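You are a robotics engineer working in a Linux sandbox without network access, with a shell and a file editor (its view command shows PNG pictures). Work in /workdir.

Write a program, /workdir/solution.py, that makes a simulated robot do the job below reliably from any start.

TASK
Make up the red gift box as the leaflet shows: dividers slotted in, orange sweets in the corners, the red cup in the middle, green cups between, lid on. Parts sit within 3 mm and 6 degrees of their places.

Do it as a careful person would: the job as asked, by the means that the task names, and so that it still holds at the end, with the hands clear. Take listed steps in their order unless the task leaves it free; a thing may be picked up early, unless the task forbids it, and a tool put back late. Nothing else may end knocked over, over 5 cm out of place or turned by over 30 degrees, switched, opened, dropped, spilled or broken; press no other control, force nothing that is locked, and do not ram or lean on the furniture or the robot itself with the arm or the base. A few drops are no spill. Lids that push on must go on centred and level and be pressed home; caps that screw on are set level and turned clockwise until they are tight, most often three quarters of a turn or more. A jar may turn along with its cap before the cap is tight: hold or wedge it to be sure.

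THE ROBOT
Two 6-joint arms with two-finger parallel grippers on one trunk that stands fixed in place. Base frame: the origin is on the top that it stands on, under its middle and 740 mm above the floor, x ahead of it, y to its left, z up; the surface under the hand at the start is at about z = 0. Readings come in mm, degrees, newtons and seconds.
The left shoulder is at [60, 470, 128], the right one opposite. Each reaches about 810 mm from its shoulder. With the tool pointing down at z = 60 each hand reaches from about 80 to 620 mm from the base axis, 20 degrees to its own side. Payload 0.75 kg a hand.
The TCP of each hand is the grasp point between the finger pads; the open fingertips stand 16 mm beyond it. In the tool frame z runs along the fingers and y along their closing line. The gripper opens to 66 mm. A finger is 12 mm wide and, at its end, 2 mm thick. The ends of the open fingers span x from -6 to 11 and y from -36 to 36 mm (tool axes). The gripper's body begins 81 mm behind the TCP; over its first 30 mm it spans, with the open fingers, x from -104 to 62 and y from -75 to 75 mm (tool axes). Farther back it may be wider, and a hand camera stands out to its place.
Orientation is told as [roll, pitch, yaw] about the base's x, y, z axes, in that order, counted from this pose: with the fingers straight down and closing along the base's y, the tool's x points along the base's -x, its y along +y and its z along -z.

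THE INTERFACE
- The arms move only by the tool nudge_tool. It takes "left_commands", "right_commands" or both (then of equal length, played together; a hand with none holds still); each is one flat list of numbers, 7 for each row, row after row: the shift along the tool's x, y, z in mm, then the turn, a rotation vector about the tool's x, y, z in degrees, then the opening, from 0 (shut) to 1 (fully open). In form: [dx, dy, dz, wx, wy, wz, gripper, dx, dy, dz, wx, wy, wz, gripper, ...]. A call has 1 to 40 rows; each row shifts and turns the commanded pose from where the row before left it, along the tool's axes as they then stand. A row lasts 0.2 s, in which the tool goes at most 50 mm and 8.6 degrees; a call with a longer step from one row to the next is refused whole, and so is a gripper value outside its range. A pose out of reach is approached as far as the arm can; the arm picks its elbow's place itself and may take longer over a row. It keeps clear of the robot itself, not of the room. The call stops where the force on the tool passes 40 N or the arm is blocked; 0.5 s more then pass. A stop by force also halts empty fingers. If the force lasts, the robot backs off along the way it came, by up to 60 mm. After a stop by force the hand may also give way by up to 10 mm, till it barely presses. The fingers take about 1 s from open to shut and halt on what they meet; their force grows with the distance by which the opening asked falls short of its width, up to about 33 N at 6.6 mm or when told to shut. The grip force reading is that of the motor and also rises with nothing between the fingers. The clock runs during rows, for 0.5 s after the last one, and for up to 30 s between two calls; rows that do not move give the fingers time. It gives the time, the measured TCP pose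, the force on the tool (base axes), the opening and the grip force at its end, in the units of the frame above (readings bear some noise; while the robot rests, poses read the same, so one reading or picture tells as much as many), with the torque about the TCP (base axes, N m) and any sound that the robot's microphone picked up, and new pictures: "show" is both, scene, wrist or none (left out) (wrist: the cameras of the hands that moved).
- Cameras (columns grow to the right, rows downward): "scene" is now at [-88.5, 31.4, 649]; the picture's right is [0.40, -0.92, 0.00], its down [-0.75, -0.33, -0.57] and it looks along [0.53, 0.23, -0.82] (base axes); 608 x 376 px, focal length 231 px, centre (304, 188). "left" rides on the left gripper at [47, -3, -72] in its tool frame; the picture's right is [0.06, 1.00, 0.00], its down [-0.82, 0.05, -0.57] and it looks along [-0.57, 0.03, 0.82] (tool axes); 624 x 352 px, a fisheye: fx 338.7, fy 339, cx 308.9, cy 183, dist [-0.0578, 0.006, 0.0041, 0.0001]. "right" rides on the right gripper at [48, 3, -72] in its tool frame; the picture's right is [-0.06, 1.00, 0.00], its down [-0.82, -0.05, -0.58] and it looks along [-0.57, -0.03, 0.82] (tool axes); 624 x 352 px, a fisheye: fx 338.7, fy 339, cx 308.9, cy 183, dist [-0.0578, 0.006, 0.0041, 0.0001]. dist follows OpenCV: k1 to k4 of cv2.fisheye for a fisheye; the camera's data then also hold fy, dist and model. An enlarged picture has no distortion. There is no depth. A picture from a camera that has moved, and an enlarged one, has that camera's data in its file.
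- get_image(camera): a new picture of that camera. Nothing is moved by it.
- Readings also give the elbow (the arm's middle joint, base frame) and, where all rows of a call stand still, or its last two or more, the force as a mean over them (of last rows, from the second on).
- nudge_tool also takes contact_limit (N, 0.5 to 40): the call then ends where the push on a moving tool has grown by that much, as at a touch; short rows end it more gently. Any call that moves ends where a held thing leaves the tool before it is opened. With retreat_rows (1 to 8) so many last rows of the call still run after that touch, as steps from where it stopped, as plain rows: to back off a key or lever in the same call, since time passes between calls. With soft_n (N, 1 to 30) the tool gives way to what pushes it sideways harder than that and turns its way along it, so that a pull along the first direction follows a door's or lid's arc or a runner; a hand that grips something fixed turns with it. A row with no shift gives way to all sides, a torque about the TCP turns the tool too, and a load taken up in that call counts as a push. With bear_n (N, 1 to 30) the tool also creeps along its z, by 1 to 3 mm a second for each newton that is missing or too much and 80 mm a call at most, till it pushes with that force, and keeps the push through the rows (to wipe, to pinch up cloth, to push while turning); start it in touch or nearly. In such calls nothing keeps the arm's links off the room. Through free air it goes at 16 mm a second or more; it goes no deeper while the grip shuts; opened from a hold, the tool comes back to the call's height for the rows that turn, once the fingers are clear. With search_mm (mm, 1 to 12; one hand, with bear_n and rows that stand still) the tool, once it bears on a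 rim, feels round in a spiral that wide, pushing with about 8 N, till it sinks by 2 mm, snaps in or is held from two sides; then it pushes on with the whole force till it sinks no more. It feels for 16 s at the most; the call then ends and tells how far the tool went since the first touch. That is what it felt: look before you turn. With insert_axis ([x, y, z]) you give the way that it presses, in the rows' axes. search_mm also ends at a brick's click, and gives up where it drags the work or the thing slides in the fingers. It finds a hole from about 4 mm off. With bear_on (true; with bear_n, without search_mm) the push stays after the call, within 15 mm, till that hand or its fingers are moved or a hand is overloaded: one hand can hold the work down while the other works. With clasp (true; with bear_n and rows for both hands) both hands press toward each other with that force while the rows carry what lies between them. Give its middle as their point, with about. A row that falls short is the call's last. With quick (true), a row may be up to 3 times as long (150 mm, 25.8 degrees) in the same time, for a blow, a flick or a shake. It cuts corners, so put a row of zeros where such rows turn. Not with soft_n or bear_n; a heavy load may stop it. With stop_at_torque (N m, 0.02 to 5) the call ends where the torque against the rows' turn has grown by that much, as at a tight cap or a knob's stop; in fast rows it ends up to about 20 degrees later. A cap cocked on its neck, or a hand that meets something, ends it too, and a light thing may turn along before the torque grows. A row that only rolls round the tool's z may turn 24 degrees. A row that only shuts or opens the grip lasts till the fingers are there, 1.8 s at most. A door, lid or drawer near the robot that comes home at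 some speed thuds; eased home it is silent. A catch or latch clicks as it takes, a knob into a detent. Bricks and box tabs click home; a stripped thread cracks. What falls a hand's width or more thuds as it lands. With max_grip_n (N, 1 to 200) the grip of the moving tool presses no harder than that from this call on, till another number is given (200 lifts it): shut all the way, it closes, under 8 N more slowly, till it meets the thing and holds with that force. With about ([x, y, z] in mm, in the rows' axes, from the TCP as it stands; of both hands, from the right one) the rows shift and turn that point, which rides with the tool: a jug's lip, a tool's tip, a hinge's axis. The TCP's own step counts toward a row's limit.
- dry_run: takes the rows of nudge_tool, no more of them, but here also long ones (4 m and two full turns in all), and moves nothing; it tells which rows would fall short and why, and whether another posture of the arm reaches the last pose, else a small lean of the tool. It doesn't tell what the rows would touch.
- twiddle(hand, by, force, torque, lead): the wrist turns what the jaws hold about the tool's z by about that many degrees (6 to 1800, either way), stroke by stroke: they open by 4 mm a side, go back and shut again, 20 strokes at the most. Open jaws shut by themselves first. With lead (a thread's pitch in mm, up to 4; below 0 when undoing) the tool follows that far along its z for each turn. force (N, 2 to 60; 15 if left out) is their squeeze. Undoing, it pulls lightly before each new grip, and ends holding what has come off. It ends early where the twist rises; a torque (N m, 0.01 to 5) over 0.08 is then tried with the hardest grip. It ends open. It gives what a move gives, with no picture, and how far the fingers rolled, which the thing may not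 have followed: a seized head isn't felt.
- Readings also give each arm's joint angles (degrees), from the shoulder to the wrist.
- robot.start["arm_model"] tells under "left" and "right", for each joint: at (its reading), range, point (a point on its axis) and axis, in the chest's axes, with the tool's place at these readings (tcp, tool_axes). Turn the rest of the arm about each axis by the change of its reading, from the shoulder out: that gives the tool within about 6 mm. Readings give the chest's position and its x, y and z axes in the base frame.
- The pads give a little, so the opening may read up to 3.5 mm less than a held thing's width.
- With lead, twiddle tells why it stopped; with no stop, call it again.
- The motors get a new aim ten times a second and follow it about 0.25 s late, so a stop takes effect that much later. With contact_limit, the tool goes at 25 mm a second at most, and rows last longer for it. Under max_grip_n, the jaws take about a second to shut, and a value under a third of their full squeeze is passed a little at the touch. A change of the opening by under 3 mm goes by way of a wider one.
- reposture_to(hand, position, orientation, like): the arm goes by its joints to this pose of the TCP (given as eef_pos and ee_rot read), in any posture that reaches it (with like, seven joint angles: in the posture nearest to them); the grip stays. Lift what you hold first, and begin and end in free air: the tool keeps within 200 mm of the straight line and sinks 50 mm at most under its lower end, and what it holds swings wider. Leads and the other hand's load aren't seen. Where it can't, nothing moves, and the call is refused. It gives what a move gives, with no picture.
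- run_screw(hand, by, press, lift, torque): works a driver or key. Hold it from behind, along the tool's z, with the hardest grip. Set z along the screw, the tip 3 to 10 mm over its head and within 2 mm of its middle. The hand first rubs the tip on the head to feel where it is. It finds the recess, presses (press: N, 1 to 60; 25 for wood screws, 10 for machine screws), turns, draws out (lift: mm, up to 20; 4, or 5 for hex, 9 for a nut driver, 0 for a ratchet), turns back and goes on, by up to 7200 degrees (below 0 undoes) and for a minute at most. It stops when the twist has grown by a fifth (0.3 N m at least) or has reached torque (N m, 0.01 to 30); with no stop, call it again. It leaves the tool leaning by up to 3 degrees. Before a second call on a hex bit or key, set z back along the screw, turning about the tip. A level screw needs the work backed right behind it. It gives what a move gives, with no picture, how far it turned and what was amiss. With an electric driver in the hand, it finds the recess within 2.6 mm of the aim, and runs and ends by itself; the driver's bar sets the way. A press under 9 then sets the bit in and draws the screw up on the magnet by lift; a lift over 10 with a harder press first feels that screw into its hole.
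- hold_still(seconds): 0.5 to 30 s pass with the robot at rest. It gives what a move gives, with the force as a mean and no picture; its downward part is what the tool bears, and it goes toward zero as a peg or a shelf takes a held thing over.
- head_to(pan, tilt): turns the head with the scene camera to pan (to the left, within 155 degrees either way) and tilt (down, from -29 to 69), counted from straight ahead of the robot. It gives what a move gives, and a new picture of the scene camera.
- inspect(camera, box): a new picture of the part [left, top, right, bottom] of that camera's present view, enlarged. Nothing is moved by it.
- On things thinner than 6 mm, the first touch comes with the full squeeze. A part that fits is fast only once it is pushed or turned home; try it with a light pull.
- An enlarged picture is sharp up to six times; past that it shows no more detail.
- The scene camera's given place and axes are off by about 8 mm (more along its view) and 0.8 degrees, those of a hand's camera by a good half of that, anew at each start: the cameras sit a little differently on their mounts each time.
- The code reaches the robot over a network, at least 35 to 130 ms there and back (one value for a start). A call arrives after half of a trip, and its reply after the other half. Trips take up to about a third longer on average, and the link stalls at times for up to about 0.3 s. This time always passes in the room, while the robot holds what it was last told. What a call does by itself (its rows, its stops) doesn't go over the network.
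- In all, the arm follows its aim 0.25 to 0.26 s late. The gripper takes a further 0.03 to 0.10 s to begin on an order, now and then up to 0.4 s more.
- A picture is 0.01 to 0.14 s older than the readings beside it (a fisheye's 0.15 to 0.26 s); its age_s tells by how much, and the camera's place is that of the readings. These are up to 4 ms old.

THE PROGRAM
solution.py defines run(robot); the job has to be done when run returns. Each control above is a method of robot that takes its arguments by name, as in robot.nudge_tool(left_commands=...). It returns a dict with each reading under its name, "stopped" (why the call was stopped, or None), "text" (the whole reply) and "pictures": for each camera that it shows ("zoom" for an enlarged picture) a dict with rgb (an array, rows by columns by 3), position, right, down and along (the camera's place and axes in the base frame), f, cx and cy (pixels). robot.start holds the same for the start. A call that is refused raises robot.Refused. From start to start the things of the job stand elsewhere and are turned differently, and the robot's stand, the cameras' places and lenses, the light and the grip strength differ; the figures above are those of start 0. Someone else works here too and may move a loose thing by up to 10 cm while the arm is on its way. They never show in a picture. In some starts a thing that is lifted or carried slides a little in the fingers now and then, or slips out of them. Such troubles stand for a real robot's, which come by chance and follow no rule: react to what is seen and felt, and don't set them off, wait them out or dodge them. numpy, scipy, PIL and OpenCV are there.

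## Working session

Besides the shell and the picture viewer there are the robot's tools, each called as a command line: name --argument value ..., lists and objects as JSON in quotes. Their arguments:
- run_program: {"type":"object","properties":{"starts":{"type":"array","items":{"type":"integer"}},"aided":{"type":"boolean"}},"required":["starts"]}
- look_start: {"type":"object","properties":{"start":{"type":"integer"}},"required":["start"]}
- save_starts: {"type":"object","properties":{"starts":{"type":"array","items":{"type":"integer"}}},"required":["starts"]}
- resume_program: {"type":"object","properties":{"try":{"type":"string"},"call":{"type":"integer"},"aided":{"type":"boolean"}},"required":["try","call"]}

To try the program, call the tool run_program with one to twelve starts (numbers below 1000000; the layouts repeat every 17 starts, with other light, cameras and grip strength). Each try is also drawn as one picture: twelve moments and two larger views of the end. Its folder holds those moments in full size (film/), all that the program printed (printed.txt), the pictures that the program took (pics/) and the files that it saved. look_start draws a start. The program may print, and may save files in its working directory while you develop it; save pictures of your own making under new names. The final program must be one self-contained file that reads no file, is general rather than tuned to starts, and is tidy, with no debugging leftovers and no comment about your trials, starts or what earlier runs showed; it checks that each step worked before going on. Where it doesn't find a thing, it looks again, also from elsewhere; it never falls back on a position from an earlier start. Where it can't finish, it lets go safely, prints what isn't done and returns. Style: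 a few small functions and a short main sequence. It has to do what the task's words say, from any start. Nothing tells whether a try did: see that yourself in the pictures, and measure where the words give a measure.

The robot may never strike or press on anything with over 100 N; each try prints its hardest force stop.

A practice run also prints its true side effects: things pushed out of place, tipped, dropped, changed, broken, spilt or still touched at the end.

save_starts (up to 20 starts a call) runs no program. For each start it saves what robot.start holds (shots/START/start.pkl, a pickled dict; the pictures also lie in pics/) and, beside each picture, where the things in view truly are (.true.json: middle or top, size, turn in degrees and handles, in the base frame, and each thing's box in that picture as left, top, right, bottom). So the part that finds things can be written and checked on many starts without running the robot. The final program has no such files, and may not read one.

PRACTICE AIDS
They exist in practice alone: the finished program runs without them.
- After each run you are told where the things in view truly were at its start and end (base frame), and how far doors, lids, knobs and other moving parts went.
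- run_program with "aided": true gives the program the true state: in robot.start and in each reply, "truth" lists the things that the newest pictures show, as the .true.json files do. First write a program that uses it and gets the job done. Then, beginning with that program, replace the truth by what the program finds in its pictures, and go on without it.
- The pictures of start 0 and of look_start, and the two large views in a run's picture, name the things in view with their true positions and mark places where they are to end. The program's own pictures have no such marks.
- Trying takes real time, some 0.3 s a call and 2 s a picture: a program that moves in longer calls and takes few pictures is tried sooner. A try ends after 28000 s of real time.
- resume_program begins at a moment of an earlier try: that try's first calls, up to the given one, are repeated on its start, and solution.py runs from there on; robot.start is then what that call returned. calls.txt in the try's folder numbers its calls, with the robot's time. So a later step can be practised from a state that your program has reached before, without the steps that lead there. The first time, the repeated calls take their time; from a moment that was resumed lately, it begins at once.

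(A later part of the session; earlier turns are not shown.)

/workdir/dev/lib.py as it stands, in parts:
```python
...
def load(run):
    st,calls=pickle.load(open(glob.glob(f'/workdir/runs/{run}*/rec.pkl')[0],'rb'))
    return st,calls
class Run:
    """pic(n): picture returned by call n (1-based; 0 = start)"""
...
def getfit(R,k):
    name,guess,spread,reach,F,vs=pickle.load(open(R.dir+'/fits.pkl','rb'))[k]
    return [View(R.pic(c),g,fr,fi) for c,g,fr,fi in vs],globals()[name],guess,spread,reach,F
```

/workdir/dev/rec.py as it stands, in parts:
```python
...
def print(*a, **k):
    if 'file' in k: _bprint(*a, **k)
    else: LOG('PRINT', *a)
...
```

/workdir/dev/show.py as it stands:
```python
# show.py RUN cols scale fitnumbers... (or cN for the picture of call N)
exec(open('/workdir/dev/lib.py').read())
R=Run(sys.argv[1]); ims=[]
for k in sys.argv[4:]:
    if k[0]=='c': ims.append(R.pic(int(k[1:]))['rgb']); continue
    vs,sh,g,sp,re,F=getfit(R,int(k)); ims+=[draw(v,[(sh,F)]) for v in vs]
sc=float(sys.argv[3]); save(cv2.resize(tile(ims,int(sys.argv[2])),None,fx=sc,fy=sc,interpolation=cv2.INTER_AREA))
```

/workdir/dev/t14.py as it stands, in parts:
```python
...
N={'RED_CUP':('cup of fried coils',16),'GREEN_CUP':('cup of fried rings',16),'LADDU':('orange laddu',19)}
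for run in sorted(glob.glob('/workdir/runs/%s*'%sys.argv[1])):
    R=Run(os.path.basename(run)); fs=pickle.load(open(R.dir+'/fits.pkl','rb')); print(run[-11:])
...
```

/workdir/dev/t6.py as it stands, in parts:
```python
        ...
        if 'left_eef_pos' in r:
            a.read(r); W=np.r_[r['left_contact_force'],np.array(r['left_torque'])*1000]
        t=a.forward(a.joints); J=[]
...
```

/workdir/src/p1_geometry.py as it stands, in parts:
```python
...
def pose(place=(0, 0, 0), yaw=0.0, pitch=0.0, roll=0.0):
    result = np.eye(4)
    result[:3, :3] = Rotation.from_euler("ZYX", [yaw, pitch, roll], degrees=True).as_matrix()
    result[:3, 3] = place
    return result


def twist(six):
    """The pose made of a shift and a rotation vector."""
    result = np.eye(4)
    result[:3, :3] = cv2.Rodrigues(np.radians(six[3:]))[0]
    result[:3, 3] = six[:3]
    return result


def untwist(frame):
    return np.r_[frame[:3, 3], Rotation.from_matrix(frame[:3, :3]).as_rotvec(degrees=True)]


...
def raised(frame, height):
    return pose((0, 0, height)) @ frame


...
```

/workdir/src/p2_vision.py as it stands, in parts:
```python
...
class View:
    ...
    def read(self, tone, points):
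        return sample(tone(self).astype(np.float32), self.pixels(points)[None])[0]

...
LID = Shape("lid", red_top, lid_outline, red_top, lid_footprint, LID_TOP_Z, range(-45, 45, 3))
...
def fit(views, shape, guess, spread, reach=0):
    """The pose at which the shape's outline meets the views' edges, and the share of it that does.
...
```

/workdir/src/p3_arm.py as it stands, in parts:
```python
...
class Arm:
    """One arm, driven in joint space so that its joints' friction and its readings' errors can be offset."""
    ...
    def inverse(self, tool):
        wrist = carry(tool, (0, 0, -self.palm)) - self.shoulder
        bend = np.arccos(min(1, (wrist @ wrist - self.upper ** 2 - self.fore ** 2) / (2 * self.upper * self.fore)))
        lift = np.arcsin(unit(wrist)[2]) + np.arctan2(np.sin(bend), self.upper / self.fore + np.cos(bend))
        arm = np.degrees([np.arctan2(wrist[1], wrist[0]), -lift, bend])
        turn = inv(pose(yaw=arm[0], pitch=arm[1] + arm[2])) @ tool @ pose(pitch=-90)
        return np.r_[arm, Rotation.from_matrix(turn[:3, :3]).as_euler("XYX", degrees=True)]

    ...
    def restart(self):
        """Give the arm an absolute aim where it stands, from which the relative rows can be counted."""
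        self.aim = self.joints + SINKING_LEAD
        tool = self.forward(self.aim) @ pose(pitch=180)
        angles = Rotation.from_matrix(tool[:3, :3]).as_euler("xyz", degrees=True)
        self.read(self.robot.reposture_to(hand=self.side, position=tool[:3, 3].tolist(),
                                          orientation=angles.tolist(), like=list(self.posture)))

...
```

```bash
cd /workdir; ls runs/019_start30; ls runs/019_start30/film; cat runs/019_start30/printed.txt | head; for s in 26 29 30 19; do echo == $s; grep "PRINT\|NOTE\|real" runs/019_start$s/log.txt | cut -c1-200; sed -n '/STEP lid/,$p' runs/019_start$s/log.txt | cut -c1-150; done
```

```text
calls.txt
film
film.png
fits.pkl
log.txt
pics
printed.txt
rec.pkl
solution.py
00_0s.png
01_37s.png
02_63s.png
03_101s.png
04_147s.png
05_206s.png
06_256s.png
07_361s.png
08_497s.png
09_648s.png
10_720s.png
11_807s.png
== 26
[542] PRINT lid: stopped in row 12 (left hand): the held thing left the tool; the commanded pose is now the measured one
[610] real 910 cpu 40
[521] STEP lid
[531]   fit#343 box 0.92 [0.6 -0.1 -0.8 -0.4 -0.5 0.2] at [283.1 6.5 -0.8] 
[534]   fit#344 lid 0.98 [-3.8 1.7 -0.6 0.1 0.0 0.4] at [523.8 228.0 -0.6] 
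[539]     settle 4 [0.1 -1.0 0.4] at [523.8 228.0 16.4]
[540]     grip left 17.2
[542] PRINT lid: stopped in row 12 (left hand): the held thing left the tool; the commanded pose is now the measured one
[556]   fit#346 box 0.93 [0.3 -0.3 -0.2 -0.1 -0.1 -0.1] at [282.8 6.2 -0.2] 
[559]   fit#347 lid 0.97 [-3.7 1.8 -0.7 0.0 0.2 0.4] at [521.3 228.9 -0.7] 
[562]     settle 2 [-0.4 -0.4 -1.3] at [521.4 228.9 16.3]
[563]     grip left 17.2
[568]   fit#348 lid 0.55 [-0.6 -0.5 5.4 0.2 -0.6 0.2] at [279.6 6.6 67.6] 
[575]     settle 7 [-0.1 -0.4 -0.9] at [283.0 7.0 65.9]
[577]   fit#349 lid 0.54 [-0.1 -0.6 1.9 -0.5 -0.8 -0.6] at [282.2 5.5 57.0] true 263 5 66 y-94 t1
[592]     settle 15 [-1.0 -0.7 -0.5] at [283.2 7.6 64.0]
[594]   fit#350 lid 0.50 [1.7 0.0 1.1 -0.0 -0.6 -0.6] at [283.2 5.8 56.6] true 262 5 64 y-95 t0
[596]     settle 2 [0.1 0.3 0.3] at [281.6 7.7 62.9]
[598]   fit#351 lid 0.54 [0.6 0.4 -0.7 0.4 0.4 0.2] at [283.2 7.3 55.6] true 262 7 64 y-94 t1
[601]   fit#352 lid 0.58 [1.0 0.7 -1.4 0.7 0.2 0.3] at [283.6 6.8 53.2] true 262 6 63 y-94 t0
[608]   fit#353 lid 0.63 [1.2 0.5 6.5 0.3 -0.1 0.2] at [283.7 7.0 53.5] true 262 6 63 y-94 t0
[608] STEP hands
[610] real 910 cpu 40
== 29
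[427] PRINT orange sweet: the fingers missed the orange sweet
[679] real 1118 cpu 41
[592] STEP lid
[602]   fit#350 box 0.92 [-1.6 -1.2 -2.2 -0.1 0.2 0.0] at [314.5 -3.6 -2.2] 
[605]   fit#351 lid 0.99 [1.6 0.4 2.3 1.1 -0.3 0.3] at [488.0 228.3 2.3] 
[610]     settle 4 [0.0 -1.2 -0.7] at [487.9 228.0 19.3]
[611]     grip left 17.4
[616]   fit#352 lid 0.56 [0.6 -1.0 3.8 -0.9 -0.4 -0.7] at [316.8 -0.3 62.3] 
[631]     settle 15 [-1.1 2.5 -4.0] at [315.3 -2.4 67.6]
[633]   fit#353 lid 0.57 [1.2 -0.2 0.5 -0.8 -1.0 -0.0] at [316.0 0.3 52.5] true 315 9 63 y-86 t0
[648]     settle 15 [-0.6 0.9 -1.6] at [314.3 -2.4 67.1]
[650]   fit#354 lid 0.65 [0.3 -0.0 -0.4 -1.4 -0.7 -0.3] at [315.7 -1.3 54.0] true 314 7 65 y-86 t1
[665]     settle 15 [-1.2 2.0 -1.4] at [314.2 -2.7 67.5]
[667]   fit#355 lid 0.57 [0.4 -0.7 0.8 -0.7 -0.8 -0.4] at [315.3 -1.0 55.4] true 314 7 65 y-86 t1
[670]   fit#356 lid 0.58 [0.1 -0.3 0.4 0.3 -0.2 -0.3] at [315.1 -0.7 51.6] true 314 7 63 y-86 t0
[677]   fit#357 lid 0.64 [-0.8 1.8 4.6 0.2 -0.5 -0.3] at [315.1 -0.6 51.6] true 314 8 63 y-86 t0
[677] STEP hands
[679] real 1118 cpu 41
== 30
[583] real 903 cpu 39
[525] STEP lid
[535]   fit#349 box 0.90 [-2.0 -1.3 -1.5 -0.2 0.7 0.0] at [343.9 18.3 -1.5] true 341 4 26 y-82 t0
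[538]   fit#350 lid 1.00 [-2.9 -1.0 3.4 -0.1 -0.6 0.2] at [487.1 250.3 3.4] true 484 235 17 y-91 t0
[542]     settle 3 [-0.8 0.2 1.2] at [486.9 250.3 20.4]
[543]     grip left 17.3
[548]   fit#351 lid 0.60 [-1.5 3.2 3.4 0.1 -0.5 0.7] at [339.3 22.9 66.1] true 333 7 78 y-82 t1
[557]     settle 9 [0.3 -0.6 0.4] at [346.7 17.9 69.4]
[559]   fit#352 lid 0.61 [0.2 -0.1 0.7 0.3 0.8 -0.0] at [346.2 19.2 57.1] true 340 3 68 y-82 t1
[564]     settle 5 [-0.6 0.1 1.5] at [346.4 17.9 68.7]
[566]   fit#353 lid 0.58 [0.7 -0.5 0.3 -0.2 -1.2 -0.1] at [345.9 19.6 57.8] true 339 4 68 y-82 t1
[569]     settle 3 [-0.1 0.1 0.5] at [345.9 18.3 68.4]
[571]   fit#354 lid 0.60 [-0.4 0.3 -0.2 0.3 0.4 -0.1] at [345.2 20.2 56.4] true 339 4 67 y-82 t1
[574]   fit#355 lid 0.59 [-0.2 0.3 0.4 0.7 -0.3 -0.3] at [346.2 20.1 51.6] true 339 4 63 y-82 t0
[581]   fit#356 lid 0.67 [0.8 0.3 4.7 0.4 -0.7 -0.2] at [346.4 20.2 51.7] true 339 4 63 y-82 t0
[581] STEP hands
[583] real 903 cpu 39
== 19
[626] PRINT orange sweet: stopped in row 6 (left hand): the held thing left the tool; the commanded pose is now the measured one
[776] real 1312 cpu 42
[712] STEP lid
[722]   fit#363 box 0.90 [0.5 -2.1 -4.4 -0.6 0.0 0.0] at [299.6 59.5 -4.4] 
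[725]   fit#364 lid 1.00 [-0.1 -3.0 -0.5 0.2 0.0 -0.1] at [532.9 265.7 -0.5] 
[729]     settle 3 [-0.2 -0.2 -1.0] at [532.9 265.6 16.5]
[730]     grip left 17.4
[735]   fit#365 lid 0.56 [-1.5 -0.4 3.4 -0.3 -0.2 0.4] at [295.0 64.8 64.6] 
[745]     settle 10 [-0.7 0.2 0.2] at [300.7 61.7 67.7]
[747]   fit#366 lid 0.58 [-0.5 0.1 1.7 0.2 -1.5 -0.8] at [298.0 61.9 57.9] true 305 64 67 y-94 t1
[754]     settle 7 [-0.3 -0.0 -0.1] at [301.4 61.6 65.9]
[756]   fit#367 lid 0.59 [2.0 -0.0 -0.7 -0.6 -1.8 0.3] at [300.9 61.5 55.2] true 307 63 66 y-93 t2
[762]     settle 6 [0.1 -0.9 1.0] at [299.7 61.6 66.7]
[764]   fit#368 lid 0.53 [0.5 -0.2 1.4 -0.8 -1.4 0.4] at [299.9 60.6 58.3] true 306 62 67 y-93 t2
[767]   fit#369 lid 0.57 [0.2 -0.1 0.2 -0.2 0.1 0.2] at [299.1 61.2 52.2] true 305 63 63 y-93 t0
[774]   fit#370 lid 0.63 [-2.2 -0.8 5.9 -0.2 -0.5 0.2] at [297.0 60.9 52.9] true 305 63 63 y-93 t0
[774] STEP hands
[776] real 1312 cpu 42
```

View /workdir/runs/019_start30/film.png

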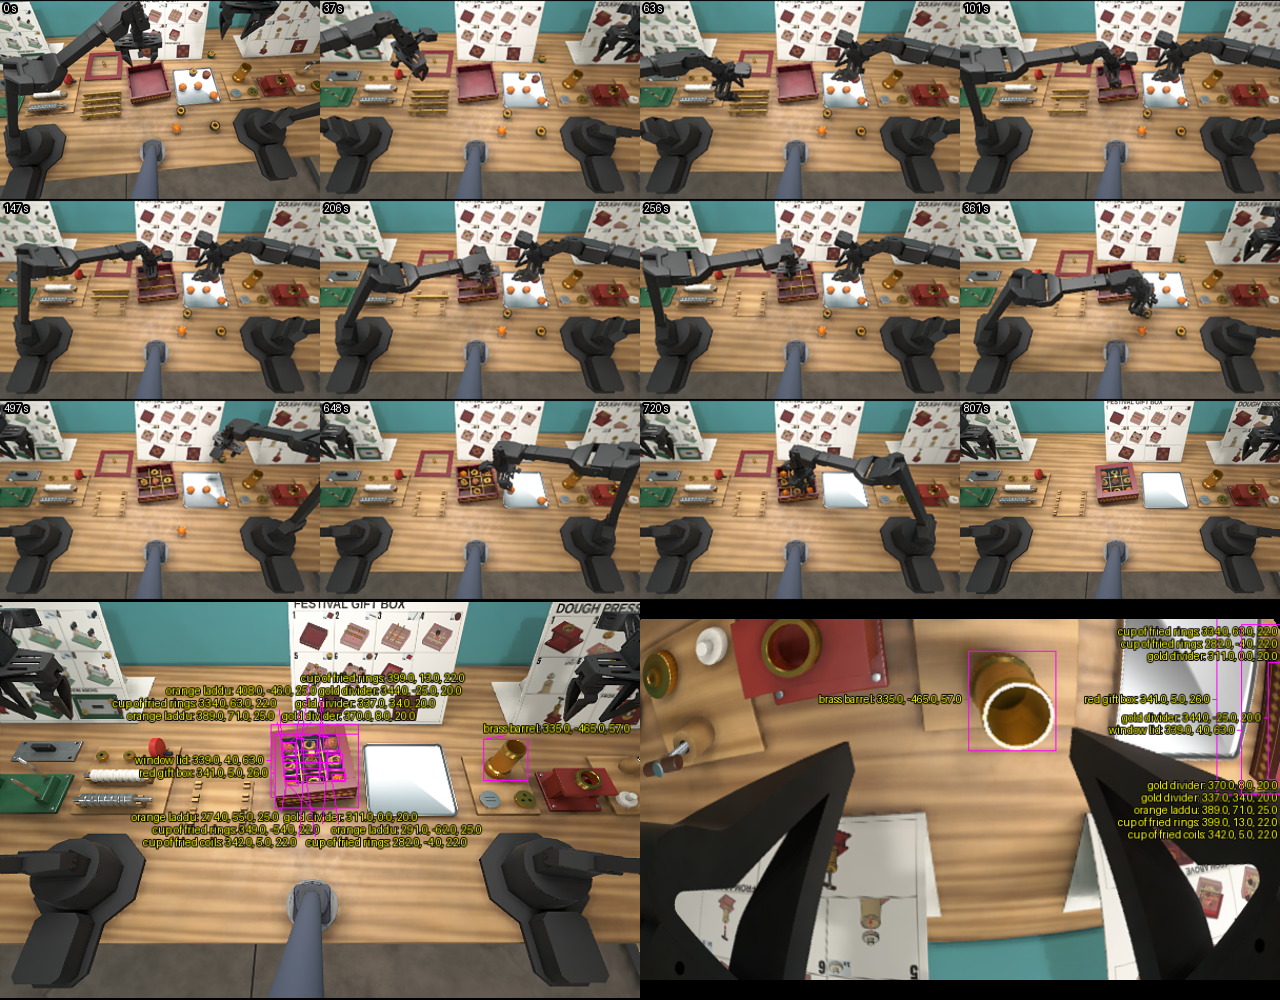

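```bash
cd /workdir && python3 dev/show.py 019_start30 2 1.0 356 354 350
```

```text
(no output)
```

View /workdir/dev/a.png

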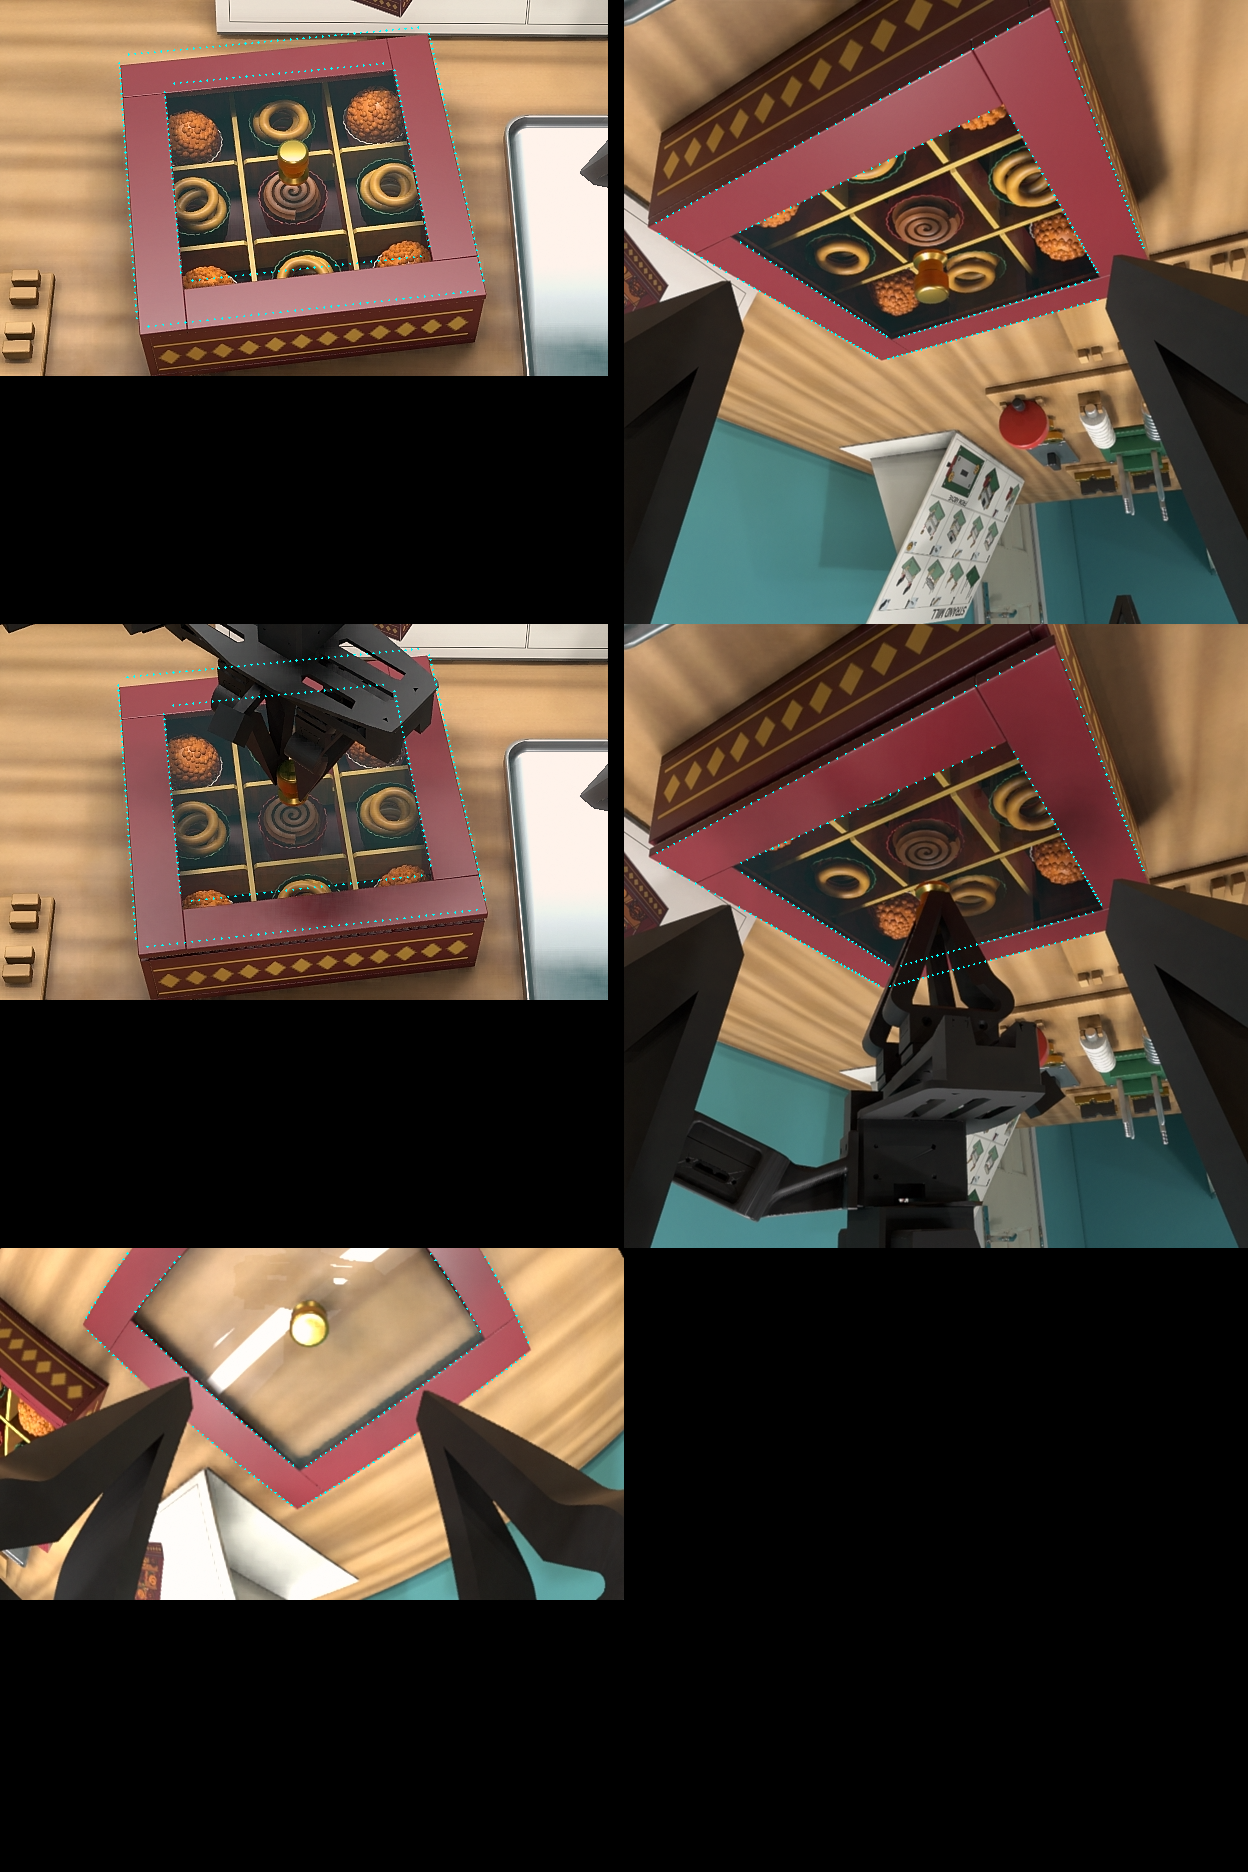

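```bash
cd /workdir && cat > dev/t18.py <<'E'
exec(open('/workdir/dev/lib.py').read())
for run in sorted(glob.glob('/workdir/runs/019*')):
    R=Run(os.path.basename(run)); fs=pickle.load(open(R.dir+'/fits.pkl','rb')); print(run[-8:])
    kb=[k for k,f in enumerate(fs) if f[0]=='BOX'][-1]; box,seen=fs[kb][1],fs[kb][4]; cam=box@inv(seen)@fs[kb][5][0][2]
    vs,sh,g,sp,re,F=getfit(R,len(fs)-1); print('  cam diff',untwist(inv(box)@cam@inv(vs[1].frame)@box)); vs[1].frame=cam
    T=[t for c in R.calls[-12:] for t in c[2].get('truth') or [] if t['name']=='window lid'][-1]; print({k:v for k,v in T.items() if k in('size','centre')})
    for half,win in ((96,70),):
      BOX_HALF,WINDOW_HALF=half,win
      for v in ([vs[0]],[vs[1]],vs):
        f=fit(v,LID,raised(box,46),(6,6,10,1,1,3),20); print('  ',half,win,len(v),'%.2f'%f.share,untwist(inv(box)@f.frame))
E
python3 dev/t18.py
```

```text
_start19
  cam diff [-0.   0.1  0.3  0.  -0.   0. ]
{'centre': [305.0, 63.0, 63.0], 'size': [192.0, 192.0, 33.0]}
   96 70 1 0.94 [-0.2  0.1 47.6 -0.1  0.   0.5]
   96 70 1 0.99 [ 0.6  0.9 51.8  0.3 -0.1  0.4]
   96 70 2 0.61 [-2.5 -0.9 53.4 -0.2 -0.6  0.2]
_start26
  cam diff [0.  0.1 0.1 0.  0.  0. ]
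{'centre': [262.0, 6.0, 63.0], 'size': [192.0, 192.0, 33.0]}
   96 70 1 0.93 [-0.3  0.5 47.   0.1 -0.1  0.6]
   96 70 1 0.99 [ 1.6  1.4 52.9  0.5 -0.2  0.2]
   96 70 2 0.62 [ 1.2  0.5 53.6  0.3 -0.   0.2]
_start29
  cam diff [ 0.2 -0.1  0.2  0.  -0.  -0. ]
{'centre': [314.0, 8.0, 63.0], 'size': [192.0, 192.0, 33.0]}
   96 70 1 0.98 [-2.1  1.6 47.2  0.1 -0.1 -0.1]
   96 70 1 1.00 [-0.7  1.3 52.1  0.1 -0.3 -0.3]
   96 70 2 0.65 [-0.6  1.8 51.7  0.2 -0.5 -0.3]
_start30
  cam diff [ 0.2  0.4  0.2  0.  -0.1 -0. ]
{'centre': [339.0, 4.0, 63.0], 'size': [192.0, 192.0, 33.0]}
   96 70 1 0.98 [-1.4 -0.1 47.2  0.  -0.   0. ]
   96 70 1 0.99 [ 0.7  0.2 52.2  0.3 -0.6 -0.2]
   96 70 2 0.67 [ 0.8  0.4 52.   0.4 -0.6 -0.1]
```

```bash
cd /workdir && cat > dev/t19.py <<'E'
exec(open('/workdir/dev/lib.py').read())
for run in sorted(glob.glob('/workdir/runs/019*'))[2:]:
    R=Run(os.path.basename(run)); fs=pickle.load(open(R.dir+'/fits.pkl','rb')); print(run[-8:]); n=0
    for k,f in enumerate(fs):
        c=f[5][-1][0]
        if c and R.calls[c-1][1].get('camera')=='right' and (f[0]=='BOX' and n<16 or k>len(fs)-9):
            r=R.calls[c-1][2]; n+=1; p=list(r['pictures'].values())[0]
            print(' ',k,c,f[0],R.calls[c-1][0],untwist(inv(f[1])@f[4]),np.array(r.get('right_eef_pos')),np.array(r.get('right_ee_rot')),np.array(p['position']),p.get('age_s'),'prev',R.calls[c-2][0])
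E
python3 dev/t19.py
```

```text
_start29
  11 26 BOX get_image [-0.8 13.3  0.8  0.9  0.2 -0.2] None None [260.7 -98.6 211.8] 0.189 prev nudge_tool
  12 28 BOX get_image [ 2.1  0.9  1.   0.5 -0.6 -0.2] None None [277.8  44.8 218.1] 0.19 prev nudge_tool
  13 30 BOX get_image [-0.3 -1.5  0.3 -1.2  0.   0.1] None None [363.   -7.4 207.4] 0.203 prev nudge_tool
  14 32 BOX get_image [-1.2 -0.6  0.3  0.4  0.4 -0.1] None None [ 214.4 -171.3  178.6] 0.195 prev nudge_tool
  16 37 BOX get_image [-0.1  0.2 -0.8 -0.  -0.1  0.1] None None [ 209.1 -217.   222.9] 0.185 prev nudge_tool
  18 39 BOX inspect [-0.3  0.5  0.5  0.2 -0.   0. ] None None [ 209.1 -217.   222.8] 0.198 prev inspect
  22 59 BOX inspect [ 1.   1.   3.6  0.3 -0.3 -0.1] None None [ 208.6 -217.   220.7] 0.181 prev inspect
  29 65 BOX inspect [ 1.2  1.   3.9  0.4 -0.3 -0.1] None None [ 208.5 -217.   220.5] 0.18 prev inspect
  36 68 BOX inspect [ 1.3  1.   4.   0.4 -0.3 -0.2] None None [ 208.5 -217.   220.5] 0.187 prev inspect
  43 71 BOX inspect [ 1.3  1.1  4.   0.4 -0.3 -0.2] None None [ 208.5 -216.9  220.5] 0.194 prev inspect
  50 74 BOX inspect [ 1.3  1.   4.1  0.4 -0.3 -0.2] None None [ 208.5 -216.9  220.4] 0.202 prev inspect
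  57 77 BOX inspect [ 1.4  1.   4.2  0.4 -0.3 -0.1] None None [ 208.5 -216.9  220.4] 0.186 prev inspect
  64 85 BOX get_image [ 1.8  0.6  4.2  0.3 -0.2 -0. ] None None [ 208.5 -216.7  220.1] 0.209 prev inspect
  66 87 BOX inspect [-0.1  0.5  0.5  0.2 -0.1 -0. ] None None [ 208.5 -216.7  220.1] 0.179 prev inspect
  69 89 BOX get_image [ 0.   0.1  0.2  0.  -0.   0. ] None None [ 208.5 -216.7  220.1] 0.199 prev inspect
  71 91 BOX inspect [-0.1  0.5  0.5  0.2 -0.1 -0. ] None None [ 208.5 -216.7  220.1] 0.199 prev inspect
  350 602 BOX get_image [-1.6 -1.2 -2.2 -0.1  0.2  0. ] None None [ 211.1 -224.4  226.3] 0.183 prev nudge_tool
  352 616 LID inspect [ 0.6 -1.   3.8 -0.9 -0.4 -0.7] None None [ 210.2 -224.4  224. ] 0.179 prev inspect
  353 633 LID inspect [ 1.2 -0.2  0.5 -0.8 -1.  -0. ] None None [ 210.2 -224.2  223.1] 0.188 prev inspect
  354 650 LID inspect [ 0.3 -0.  -0.4 -1.4 -0.7 -0.3] None None [ 210.2 -224.2  222.6] 0.187 prev inspect
  355 667 LID inspect [ 0.4 -0.7  0.8 -0.7 -0.8 -0.4] None None [ 210.3 -224.1  222.4] 0.179 prev inspect
  356 670 LID inspect [ 0.1 -0.3  0.4  0.3 -0.2 -0.3] None None [ 210.3 -224.1  222.4] 0.199 prev inspect
  357 677 LID inspect [-0.8  1.8  4.6  0.2 -0.5 -0.3] None None [ 210.3 -224.1  222.4] 0.204 prev inspect
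_start30
  11 26 BOX get_image [  2.6 -25.3  -2.8  -4.1  -2.6   1.7] None None [285.3 -78.5 212. ] 0.225 prev nudge_tool
  12 28 BOX get_image [-0.2  2.1  3.   0.3  0.4  0.5] None None [ 234.2 -176.7  173.8] 0.235 prev nudge_tool
  14 33 BOX get_image [ 0.4 -2.6 -1.1 -0.4  0.2 -0.1] None None [ 253.1 -227.9  220.4] 0.245 prev nudge_tool
  16 35 BOX inspect [-0.2  0.3  0.6  0.1 -0.1 -0. ] None None [ 253.1 -227.9  220.2] 0.228 prev inspect
  20 55 BOX inspect [ 0.8  2.   4.8  0.3 -0.4  0.1] None None [ 252.9 -228.8  217.6] 0.242 prev inspect
  27 61 BOX inspect [ 0.9  2.1  5.2  0.3 -0.4  0.1] None None [ 253.  -228.9  217.4] 0.232 prev inspect
  34 64 BOX inspect [ 0.9  2.2  5.2  0.3 -0.5  0.1] None None [ 253.  -228.9  217.3] 0.249 prev inspect
  41 67 BOX inspect [ 0.9  2.2  5.3  0.3 -0.5  0.1] None None [ 253.  -228.9  217.3] 0.235 prev inspect
  48 70 BOX inspect [ 0.8  2.2  5.4  0.3 -0.5  0.1] None None [ 253.  -228.9  217.2] 0.229 prev inspect
  55 73 BOX inspect [ 0.8  2.3  5.5  0.3 -0.5  0.1] None None [ 253.  -228.9  217.2] 0.242 prev inspect
  62 81 BOX get_image [ 1.   2.   5.6  0.2 -0.4  0.2] None None [ 253.2 -228.7  217. ] 0.242 prev inspect
  64 83 BOX inspect [-0.1  0.5  0.6  0.2 -0.1  0. ] None None [ 253.2 -228.7  217. ] 0.219 prev inspect
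  67 85 BOX get_image [ 0.   0.   0.4  0.  -0.   0. ] None None [ 253.2 -228.7  217. ] 0.246 prev inspect
  69 87 BOX inspect [-0.1  0.4  0.6  0.1 -0.1 -0. ] None None [ 253.2 -228.7  217. ] 0.219 prev inspect
  73 106 BOX inspect [-0.2  0.5  0.9  0.2 -0.1  0. ] None None [ 253.3 -228.8  216.8] 0.246 prev inspect
  80 111 BOX inspect [-0.2  0.5  1.   0.2 -0.1  0. ] None None [ 253.4 -228.8  216.8] 0.243 prev inspect
  349 535 BOX get_image [-2.  -1.3 -1.5 -0.2  0.7  0. ] None None [ 255.  -228.1  219.6] 0.224 prev nudge_tool
  351 548 LID inspect [-1.5  3.2  3.4  0.1 -0.5  0.7] None None [ 254.3 -228.4  217.3] 0.221 prev inspect
  352 559 LID inspect [ 0.2 -0.1  0.7  0.3  0.8 -0. ] None None [ 254.3 -228.3  216.9] 0.228 prev inspect
  353 566 LID inspect [ 0.7 -0.5  0.3 -0.2 -1.2 -0.1] None None [ 254.2 -228.2  216.8] 0.225 prev inspect
  354 571 LID inspect [-0.4  0.3 -0.2  0.3  0.4 -0.1] None None [ 254.2 -228.1  216.5] 0.231 prev inspect
  355 574 LID inspect [-0.2  0.3  0.4  0.7 -0.3 -0.3] None None [ 254.2 -228.1  216.5] 0.231 prev inspect
  356 581 LID inspect [ 0.8  0.3  4.7  0.4 -0.7 -0.2] None None [ 254.2 -228.   216.3] 0.241 prev inspect
```

```bash
cd /workdir && grep -v "ends" runs/019_start19/log.txt | awk -F'[][]' '$2>=610 && $2<=665' | cut -c1-170; echo; grep -v "ends" runs/019_start29/log.txt | awk -F'[][]' '$2>=395 && $2<=460' | cut -c1-170; python3 - <<'E'
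exec(open('/workdir/dev/lib.py').read())
for r,cs in (('019_start26',range(540,544)),('019_start19',range(623,628))):
    R=Run(r)
    for c in cs:
        n,kw,rep=R.calls[c-1]; print(c,n,len(kw.get('left_commands',[]))//7,rep['time_s'],rep['left_eef_pos'],rep['left_finger_gap'],rep['left_grip_force'],[l for l in rep['text'].split('\n') if 'sound' in l or 'thud' in l])
E
```

```text
[613]   sweets o117,0 o424,-111
[616]   fit#341 orange sweet 0.87 [2.3 -1.8 -0.8 0.0 0.0 -0.0] at [119.9 -1.3 1.1] true 125 3 19 y-11 t0
[621]     settle 4 [-1.4 -0.2 -0.2] at [119.9 -1.3 41.1]
[623]     settle 2 [-0.7 0.4 0.0] at [119.9 -1.3 21.1]
[624]     grip left 39.9
[626] PRINT orange sweet: stopped in row 6 (left hand): the held thing left the tool; the commanded pose is now the measured one
[637]   sweets o118,0 o424,-110
[640]   fit#346 orange sweet 0.88 [2.5 -1.4 -0.4 0.0 0.0 -0.0] at [121.5 -2.0 1.5] true 126 2 19 y-13 t0
[644]     settle 3 [-1.4 0.1 -2.6] at [121.5 -2.0 41.5]
[645]     settle 1 [-0.3 -0.8 -0.5] at [121.5 -2.0 21.5]
[646]     grip left 38.6
[650]   fit#347 box 0.80 [2.1 -1.9 -0.1 0.0 0.0 -0.3] at [301.1 59.6 -0.1] true 305 62 26 y-93 t0
[650]   fit#348 orange sweet 0.81 [-0.9 1.0 -2.2 -0.0 -0.0 -0.0] at [242.6 124.7 60.4] true 247 127 80 y-17 t1
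[651]     settle 1 [-0.3 -1.2 -1.7] at [244.7 122.1 59.0]
[654]     settle 3 [-0.0 0.1 0.1] at [244.7 122.1 27.0]
[658]   fit#349 box 0.92 [-0.2 -0.3 -0.2 -0.0 0.1 -0.3] at [298.9 61.4 -0.2] true 305 63 26 y-93 t0
[658]   fit#350 orange sweet 1.00 [0.8 0.3 -0.3 -0.0 0.0 -0.0] at [244.1 124.0 5.7] true 250 126 25 y-18 t0
[658] STEP orange sweet [-59.0 -59.0]

[402]     settle 15 [-0.6 0.9 -2.7] at [258.8 -3.4 31.0]
[406]   fit#302 box 0.98 [-0.5 0.4 -0.0 -0.1 0.2 -0.1] at [317.5 0.7 -0.0] true 318 9 26 y94 t0
[406]   fit#303 green cup 0.78 [-0.7 2.2 2.9 -0.0 0.0 0.0] at [258.3 -1.2 8.9] true 258 7 22 y142 t0
[406] STEP orange sweet [59.0 59.0]
[414]   sweets o229,-170 o241,-251 o133,-307 o306,-170
[417]   fit#310 orange sweet 0.93 [-1.5 -0.4 1.1 0.0 -0.0 0.0] at [240.5 -252.0 3.0] true 242 -243 23 y144 t0
[421]     settle 3 [0.8 -0.9 0.8] at [240.5 -252.0 43.0]
[422]     settle 1 [0.7 0.3 0.4] at [240.5 -252.0 23.0]
[423]     grip right 34.2
[425]     settle 1 [0.3 1.0 0.6] at [240.5 -252.0 19.0]
[426]     grip right 27.2
[427] PRINT orange sweet: the fingers missed the orange sweet
[438]   sweets o229,-170 o133,-307 o238,-271 o306,-170
[441]   fit#317 orange sweet 0.88 [-1.1 -0.3 0.7 0.0 -0.0 0.0] at [228.6 -170.8 2.6] true 230 -162 23 y-161 t0
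[445]     settle 3 [-0.6 -0.6 -0.1] at [228.6 -170.8 42.6]
[446]     settle 1 [-0.7 -1.2 -0.3] at [228.6 -170.8 22.6]
[447]     grip right 39.4
[451]   fit#318 box 0.92 [-0.4 0.8 -0.1 -0.0 0.0 -0.4] at [317.4 1.3 -0.1] true 318 9 26 y94 t0
[451]   fit#319 orange sweet 0.78 [-2.1 -0.6 0.2 0.0 -0.0 0.0] at [372.3 61.0 61.8] true 371 70 81 y78 t7
[454]     settle 3 [-0.6 -1.4 -2.5] at [372.9 62.1 60.9]
540 nudge_tool 3 696.5 [508.4, 222.4, 33.5] 17.2 32.5 []
541 nudge_tool 12 699.3 [508.4, 222.6, 105.7] 0.1 25.6 []
542 reposture_to 0 700.1 [508.2, 222.9, 103.3] 0.1 25.8 []
543 nudge_tool 3 701.4 [507.9, 223.3, 100.3] 6.0 0.1 []
623 nudge_tool 4 849.8 [122.9, -12.8, 34.6] 55.7 0.1 []
624 nudge_tool 3 852.1 [122.9, -12.4, 33.5] 39.9 8.1 []
625 nudge_tool 12 853.7 [123.8, -13.1, 57.6] 23.9 0.0 []
626 reposture_to 0 854.5 [123.6, -12.9, 56.1] 11.5 0.0 []
627 nudge_tool 3 855.9 [124.1, -12.3, 53.1] 16.8 0.1 []
```

```bash
cd /workdir && for s in 19 26 29 30; do echo == $s; grep "settle" runs/019_start$s/log.txt | awk '{n+=$3} $3>=9 {print} END {print "total", n, NR}' | cut -c1-90; done; python3 - <<'E'
exec(open('/workdir/dev/lib.py').read())
import collections
for s in (19,26,29,30):
    R=Run('019_start%d'%s); print(collections.Counter((c[0],c[1].get('camera','')) for c in R.calls))
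print(R.calls[-3][2]['pictures'])
E
```

```text
== 19
[72]     settle 15 [-0.5 0.1 -1.9] at [270.0 66.3 69.0]
[130]     settle 10 [0.8 -0.1 0.6] at [328.4 61.6 68.7]
[191]     settle 13 [-0.1 -0.7 -0.8] at [293.6 30.7 69.6]
[562]     settle 12 [-0.1 -0.7 0.7] at [356.0 -0.9 27.5]
[745]     settle 10 [-0.7 0.2 0.2] at [300.7 61.7 67.7]
total 237 62
== 26
[592]     settle 15 [-1.0 -0.7 -0.5] at [283.2 7.6 64.0]
total 146 50
== 29
[402]     settle 15 [-0.6 0.9 -2.7] at [258.8 -3.4 31.0]
[465]     settle 11 [0.3 -0.8 -1.1] at [372.9 62.1 28.9]
[539]     settle 15 [-1.3 -2.7 -2.3] at [255.1 54.8 31.3]
[579]     settle 15 [-1.9 -2.2 -2.3] at [260.3 -64.9 58.3]
[588]     settle 9 [0.8 0.1 0.8] at [260.3 -64.9 26.3]
[631]     settle 15 [-1.1 2.5 -4.0] at [315.3 -2.4 67.6]
[648]     settle 15 [-0.6 0.9 -1.6] at [314.3 -2.4 67.1]
[665]     settle 15 [-1.2 2.0 -1.4] at [314.2 -2.7 67.5]
total 217 52
== 30
[164]     settle 9 [0.1 -0.5 -0.4] at [353.0 -10.6 68.2]
[557]     settle 9 [0.3 -0.6 0.4] at [346.7 17.9 69.4]
total 142 50
Counter({('nudge_tool', ''): 532, ('inspect', 'scene'): 146, ('inspect', 'right'): 38, ('get_image', 'left'): 28, ('get_image', 'right'): 28, ('reposture_to', ''): 3, ('head_to', ''): 1})
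Counter({('nudge_tool', ''): 383, ('inspect', 'scene'): 131, ('get_image', 'right'): 42, ('inspect', 'right'): 39, ('get_image', 'left'): 11, ('reposture_to', ''): 3, ('head_to', ''): 1})
Counter({('nudge_tool', ''): 454, ('inspect', 'scene'): 131, ('get_image', 'right'): 39, ('inspect', 'right'): 39, ('get_image', 'left'): 13, ('reposture_to', ''): 2, ('head_to', ''): 1})
Counter({('nudge_tool', ''): 364, ('inspect', 'scene'): 127, ('inspect', 'right'): 40, ('get_image', 'right'): 33, ('get_image', 'left'): 16, ('reposture_to', ''): 2, ('head_to', ''): 1})
{'zoom': {'position': array([ 254.2, -228. ,  216.3]), 'right': array([-0.9,  0.3, -0. ]), 'down': array([0.1, 0.4, 0.9]), 'along': array([ 0.3,  0.9, -0.4]), 'f': 560.2, 'cx': 290.2, 'cy': 391.4, 'age_s': 0.241}}
```

```bash
cd /workdir && cat > dev/t20.py <<'E'
exec(open('/workdir/dev/lib.py').read())
# replay commanded poses: print aim - joints and position for a range of calls
class Fake:
    def __init__(s,st): s.start=st
    def reposture_to(s,**k): return s.start
R=Run(sys.argv[1]); arms={sd:Arm(Fake(R.start),sd) for sd in('left','right')}; cmd={}
rng=[tuple(map(int,a.split('-'))) for a in sys.argv[2:]]
np.set_printoptions(precision=2)
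for i,(n,kw,r) in enumerate(R.calls,1):
    if n=='reposture_to': cmd[kw['hand']]=pose(kw['position'],*kw['orientation'][::-1])@pose(pitch=180)
    for sd,a in arms.items():
        if sd+'_commands' in kw:
            for row in np.reshape(kw[sd+'_commands'],(-1,7)): cmd[sd]=cmd[sd]@twist(row[:6])
            a.read(r)
            if any(x<=i<=y for x,y in rng): print(i,sd[0],len(kw[sd+'_commands'])//7,'cmd',cmd[sd][:3,3].round(1),'pos',np.array(r[sd+'_eef_pos']),'lead',a.inverse(cmd[sd])-a.joints,np.array(r[sd+'_contact_force']))
E
python3 dev/t20.py 019_start29 388-396 565-573 617-625
```

```text
388 l 5 cmd [264.7   8.6  45.6] pos [265.3  12.9  41.7] lead [-0.23  0.1  -0.89 -0.23  0.35 -0.09] [ 0.2 -0.3  3.1]
389 l 4 cmd [264.7   8.6  45.6] pos [264.7  13.9  39.9] lead [-0.32  0.11 -1.34  0.12  0.64 -0.5 ] [0.1 0.3 2.7]
390 l 4 cmd [264.5   7.7  46.5] pos [265.6  11.3  42.6] lead [-0.29 -0.   -0.75 -0.02  0.37 -0.32] [ 0.5 -1.   1.8]
391 l 4 cmd [264.    7.9  46.2] pos [265.5  10.8  41.7] lead [-0.27 -0.17 -0.58 -0.05  0.43 -0.02] [-1.   2.5  1.1]
392 l 4 cmd [263.6   8.4  46.3] pos [263.9  10.9  42.9] lead [-0.18 -0.11 -0.49  0.02  0.2  -0.25] [ 0.  -0.1  2.4]
393 l 4 cmd [263.9   8.8  45.9] pos [263.6  11.2  42.5] lead [-0.13 -0.15 -0.43  0.06  0.05 -0.33] [ 0.4 -0.9  2.4]
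394 l 4 cmd [264.4   9.1  45.7] pos [263.6  13.7  41.3] lead [-0.25  0.08 -1.04  0.2   0.24 -0.57] [ 0.5 -1.1  2.3]
395 l 4 cmd [264.9   8.1  46.1] pos [266.3  11.4  40. ] lead [-0.31 -0.26 -0.79  0.1   0.65 -0.44] [ 0.6 -0.2  1.5]
396 l 4 cmd [264.1   8.3  47.1] pos [265.1  13.   42. ] lead [-0.35  0.13 -1.26  0.09  0.81 -0.24] [ 0.6 -0.1  2.2]
565 r 4 cmd [264.9 -46.5  71.1] pos [262.7 -51.8  66.4] lead [-0.06  0.49 -2.    0.3   0.71  0.41] [-0.6 -2.1  0.7]
566 r 4 cmd [264.9 -46.5  71.1] pos [261.8 -51.5  65.8] lead [-0.16  0.5  -2.13  0.27  0.84  0.32] [-0.4 -2.1  1.5]
567 r 4 cmd [265.7 -45.4  72.2] pos [262.8 -49.1  67. ] lead [-0.26  0.2  -1.55  0.38  0.56  0.39] [0.5 1.3 2.6]
568 r 4 cmd [265.9 -45.7  72.4] pos [262.4 -48.8  67.5] lead [-0.33 -0.03 -1.12  0.31  0.16  0.37] [-3.3 -6.1 -1.1]
569 r 4 cmd [266.7 -45.4  73.2] pos [262.5 -48.6  68.7] lead [-0.39  0.22 -1.46  0.3   0.38  0.34] [1.6 1.4 1.6]
570 r 4 cmd [267.2 -45.8  72.7] pos [263.4 -49.6  68.4] lead [-0.33  0.56 -1.97  0.36  0.84  0.41] [0.7 0.9 2. ]
571 r 4 cmd [266.6 -46.6  71.4] pos [262.8 -51.2  68.5] lead [-0.25  0.6  -1.84  0.24  0.43  0.41] [-0.3  0.   2. ]
572 r 4 cmd [266.5 -46.4  70.3] pos [264.7 -50.4  64.1] lead [-0.15 -0.03 -1.36  0.44  0.45  0.65] [-1.  -2.6  1.1]
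573 r 4 cmd [266.  -45.7  72.3] pos [265.2 -50.1  68.4] lead [-0.02  0.27 -1.39  0.46  0.43  0.59] [0.7 1.1 1.3]
617 l 1 cmd [318.5   3.4  82.9] pos [317.8   5.9  78.9] lead [-0.14  0.32 -1.36  0.19  0.82 -0.47] [-2.1  2.4  5.8]
618 l 4 cmd [318.5   3.4  82.9] pos [318.4   5.4  76.2] lead [-0.14  0.01 -1.31  0.11  1.05  0.04] [-0.1 -2.   8.6]
619 l 4 cmd [318.2   3.   85.3] pos [317.6   5.5  77.6] lead [-0.12  0.09 -1.66  0.11  1.23  0.15] [ 0.8 -3.7  1.1]
620 l 4 cmd [317.8   3.3  85.8] pos [316.6   6.3  78.7] lead [ 0.    0.11 -1.57 -0.11  0.92  0.49] [-0.3  0.4  1.7]
621 l 4 cmd [317.9   3.5  85.5] pos [317.1   6.1  78.6] lead [-0.1   0.05 -1.42  0.09  0.9   0.31] [-0.3 -1.   2.3]
622 l 4 cmd [317.8   3.4  85.6] pos [318.3   6.8  78.7] lead [-0.26  0.13 -1.57  0.1   1.04  0.09] [-1.4  2.7  2.3]
623 l 4 cmd [317.    3.3  85.3] pos [318.1   7.5  79.4] lead [-0.37  0.37 -1.8   0.13  1.15 -0.12] [ 1.5 -4.7 10. ]
624 l 4 cmd [316.2   3.1  84. ] pos [317.9   7.8  79.4] lead [-0.43  0.37 -1.56  0.04  0.81 -0.13] [ 3.2 -5.8 11.6]
625 l 4 cmd [315.6   2.5  83.4] pos [317.6   6.2  78.3] lead [-0.42  0.19 -1.33  0.08  0.86  0.07] [-0.6 -0.2  4.4]
```

```bash
cd /workdir && cat > dev/t21.py <<'E'
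exec(open('/workdir/dev/lib.py').read())
class Fake:
    def __init__(s,st): s.start=st
    def reposture_to(s,**k): return s.start
np.set_printoptions(precision=2)
for run in sorted(glob.glob('/workdir/runs/%s*'%sys.argv[1])):
  R=Run(os.path.basename(run)); arms={sd:Arm(Fake(R.start),sd) for sd in('left','right')}; cmd={}; D={'left':[],'right':[]}
  for i,(n,kw,r) in enumerate(R.calls,1):
    if n=='reposture_to': cmd[kw['hand']]=pose(kw['position'],*kw['orientation'][::-1])@pose(pitch=180)
    for sd,a in arms.items():
        if sd+'_commands' in kw:
            rows=np.reshape(kw[sd+'_commands'],(-1,7))
            for row in rows: cmd[sd]=cmd[sd]@twist(row[:6])
            a.read(r)
            if len(rows)==4 and abs(rows[1,:6]).max()<1e-6 and abs(rows[0,:6]).max()>1: D[sd].append(np.r_[r['time_s'],a.inverse(cmd[sd])-a.joints])
  print(run[-8:])
  for sd in D:
    d=np.array(D[sd])
    for t in range(0,1200,200):
        m=(d[:,0]>t)&(d[:,0]<=t+200)
        if m.sum()>5: print('  ',sd[0],t,m.sum(),d[m,1:].mean(0),d[m,1:].std(0))
E
python3 dev/t21.py 019
```

```text
_start19
   l 0 30 [ 0.06 -0.2  -0.12 -0.02 -0.06 -0.11] [0.17 0.2  0.27 0.1  0.19 0.18]
   l 200 19 [ 0.27 -0.16 -0.06  0.26 -0.22 -0.06] [0.11 0.24 0.31 0.19 0.26 0.26]
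   l 400 12 [ 0.47 -0.12 -0.32  0.21 -0.15  0.2 ] [0.16 0.33 0.54 0.12 0.25 0.16]
   l 600 46 [ 0.53 -0.06 -0.24  0.27 -0.22  0.24] [0.09 0.37 0.38 0.19 0.3  0.24]
   l 800 10 [ 0.29 -0.08 -0.45  0.23  0.16  0.1 ] [0.23 0.25 0.68 0.25 0.57 0.2 ]
   l 1000 22 [-0.02 -0.01 -0.61 -0.05  0.05 -0.07] [0.13 0.21 0.37 0.08 0.31 0.19]
   r 200 11 [ 0.03 -0.58  0.24  0.08 -0.28 -0.01] [0.13 0.37 0.27 0.16 0.24 0.14]
   r 400 15 [-0.16 -0.59  0.46 -0.04 -0.32  0.03] [0.13 0.12 0.32 0.17 0.22 0.2 ]
   r 800 8 [-0.11 -0.07 -0.29 -0.2   0.08 -0.15] [0.16 0.26 0.31 0.07 0.2  0.11]
_start26
   l 0 16 [ 0.08 -0.24 -0.16 -0.05 -0.11  0.04] [0.17 0.22 0.24 0.14 0.16 0.21]
   l 200 7 [ 0.03 -0.06 -0.46  0.26  0.04 -0.3 ] [0.08 0.27 0.32 0.05 0.14 0.14]
   l 600 25 [ 0.04 -0.17 -0.53 -0.02  0.03 -0.19] [0.12 0.24 0.35 0.07 0.31 0.16]
   r 200 18 [-0.24 -0.41  0.35  0.07 -0.49 -0.22] [0.12 0.33 0.5  0.15 0.32 0.2 ]
   r 400 23 [-0.04 -0.33  0.59  0.18 -0.62 -0.12] [0.14 0.36 0.45 0.22 0.19 0.19]
   r 600 7 [-0.15  0.08 -0.09  0.07 -0.25 -0.09] [0.13 0.2  0.22 0.19 0.23 0.16]
_start29
   l 0 15 [ 0.02  0.04 -0.58  0.05 -0.1   0.19] [0.13 0.22 0.49 0.17 0.32 0.32]
   l 400 18 [-0.25  0.07 -0.97  0.1   0.47 -0.33] [0.07 0.3  0.56 0.09 0.33 0.18]
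   l 800 44 [-0.31  0.06 -1.38  0.1   0.69 -0.03] [0.12 0.23 0.44 0.07 0.31 0.19]
   r 200 19 [ 0.01 -0.33 -0.41 -0.04 -0.06  0.19] [0.09 0.24 0.39 0.12 0.28 0.21]
   r 400 20 [ 0.03  0.01 -0.7   0.01  0.29  0.46] [0.13 0.35 0.62 0.21 0.36 0.23]
   r 600 48 [-0.16  0.42 -1.37  0.26  0.33  0.47] [0.13 0.36 0.46 0.11 0.29 0.15]
_start30
   l 0 15 [ 0.09 -0.38 -0.09 -0.01 -0.23 -0.02] [0.12 0.26 0.37 0.12 0.24 0.17]
   l 200 19 [ 0.21 -0.11 -0.31  0.06 -0.33  0.02] [0.14 0.15 0.27 0.1  0.18 0.12]
   l 600 16 [ 0.11  0.   -0.99 -0.14  0.03  0.23] [0.07 0.24 0.39 0.09 0.27 0.12]
   r 400 12 [ 0.2  -0.36  0.23  0.11 -0.21  0.15] [0.15 0.19 0.26 0.2  0.18 0.14]
   r 600 21 [ 0.19 -0.34 -0.04  0.11  0.05  0.13] [0.08 0.22 0.32 0.12 0.2  0.21]
```

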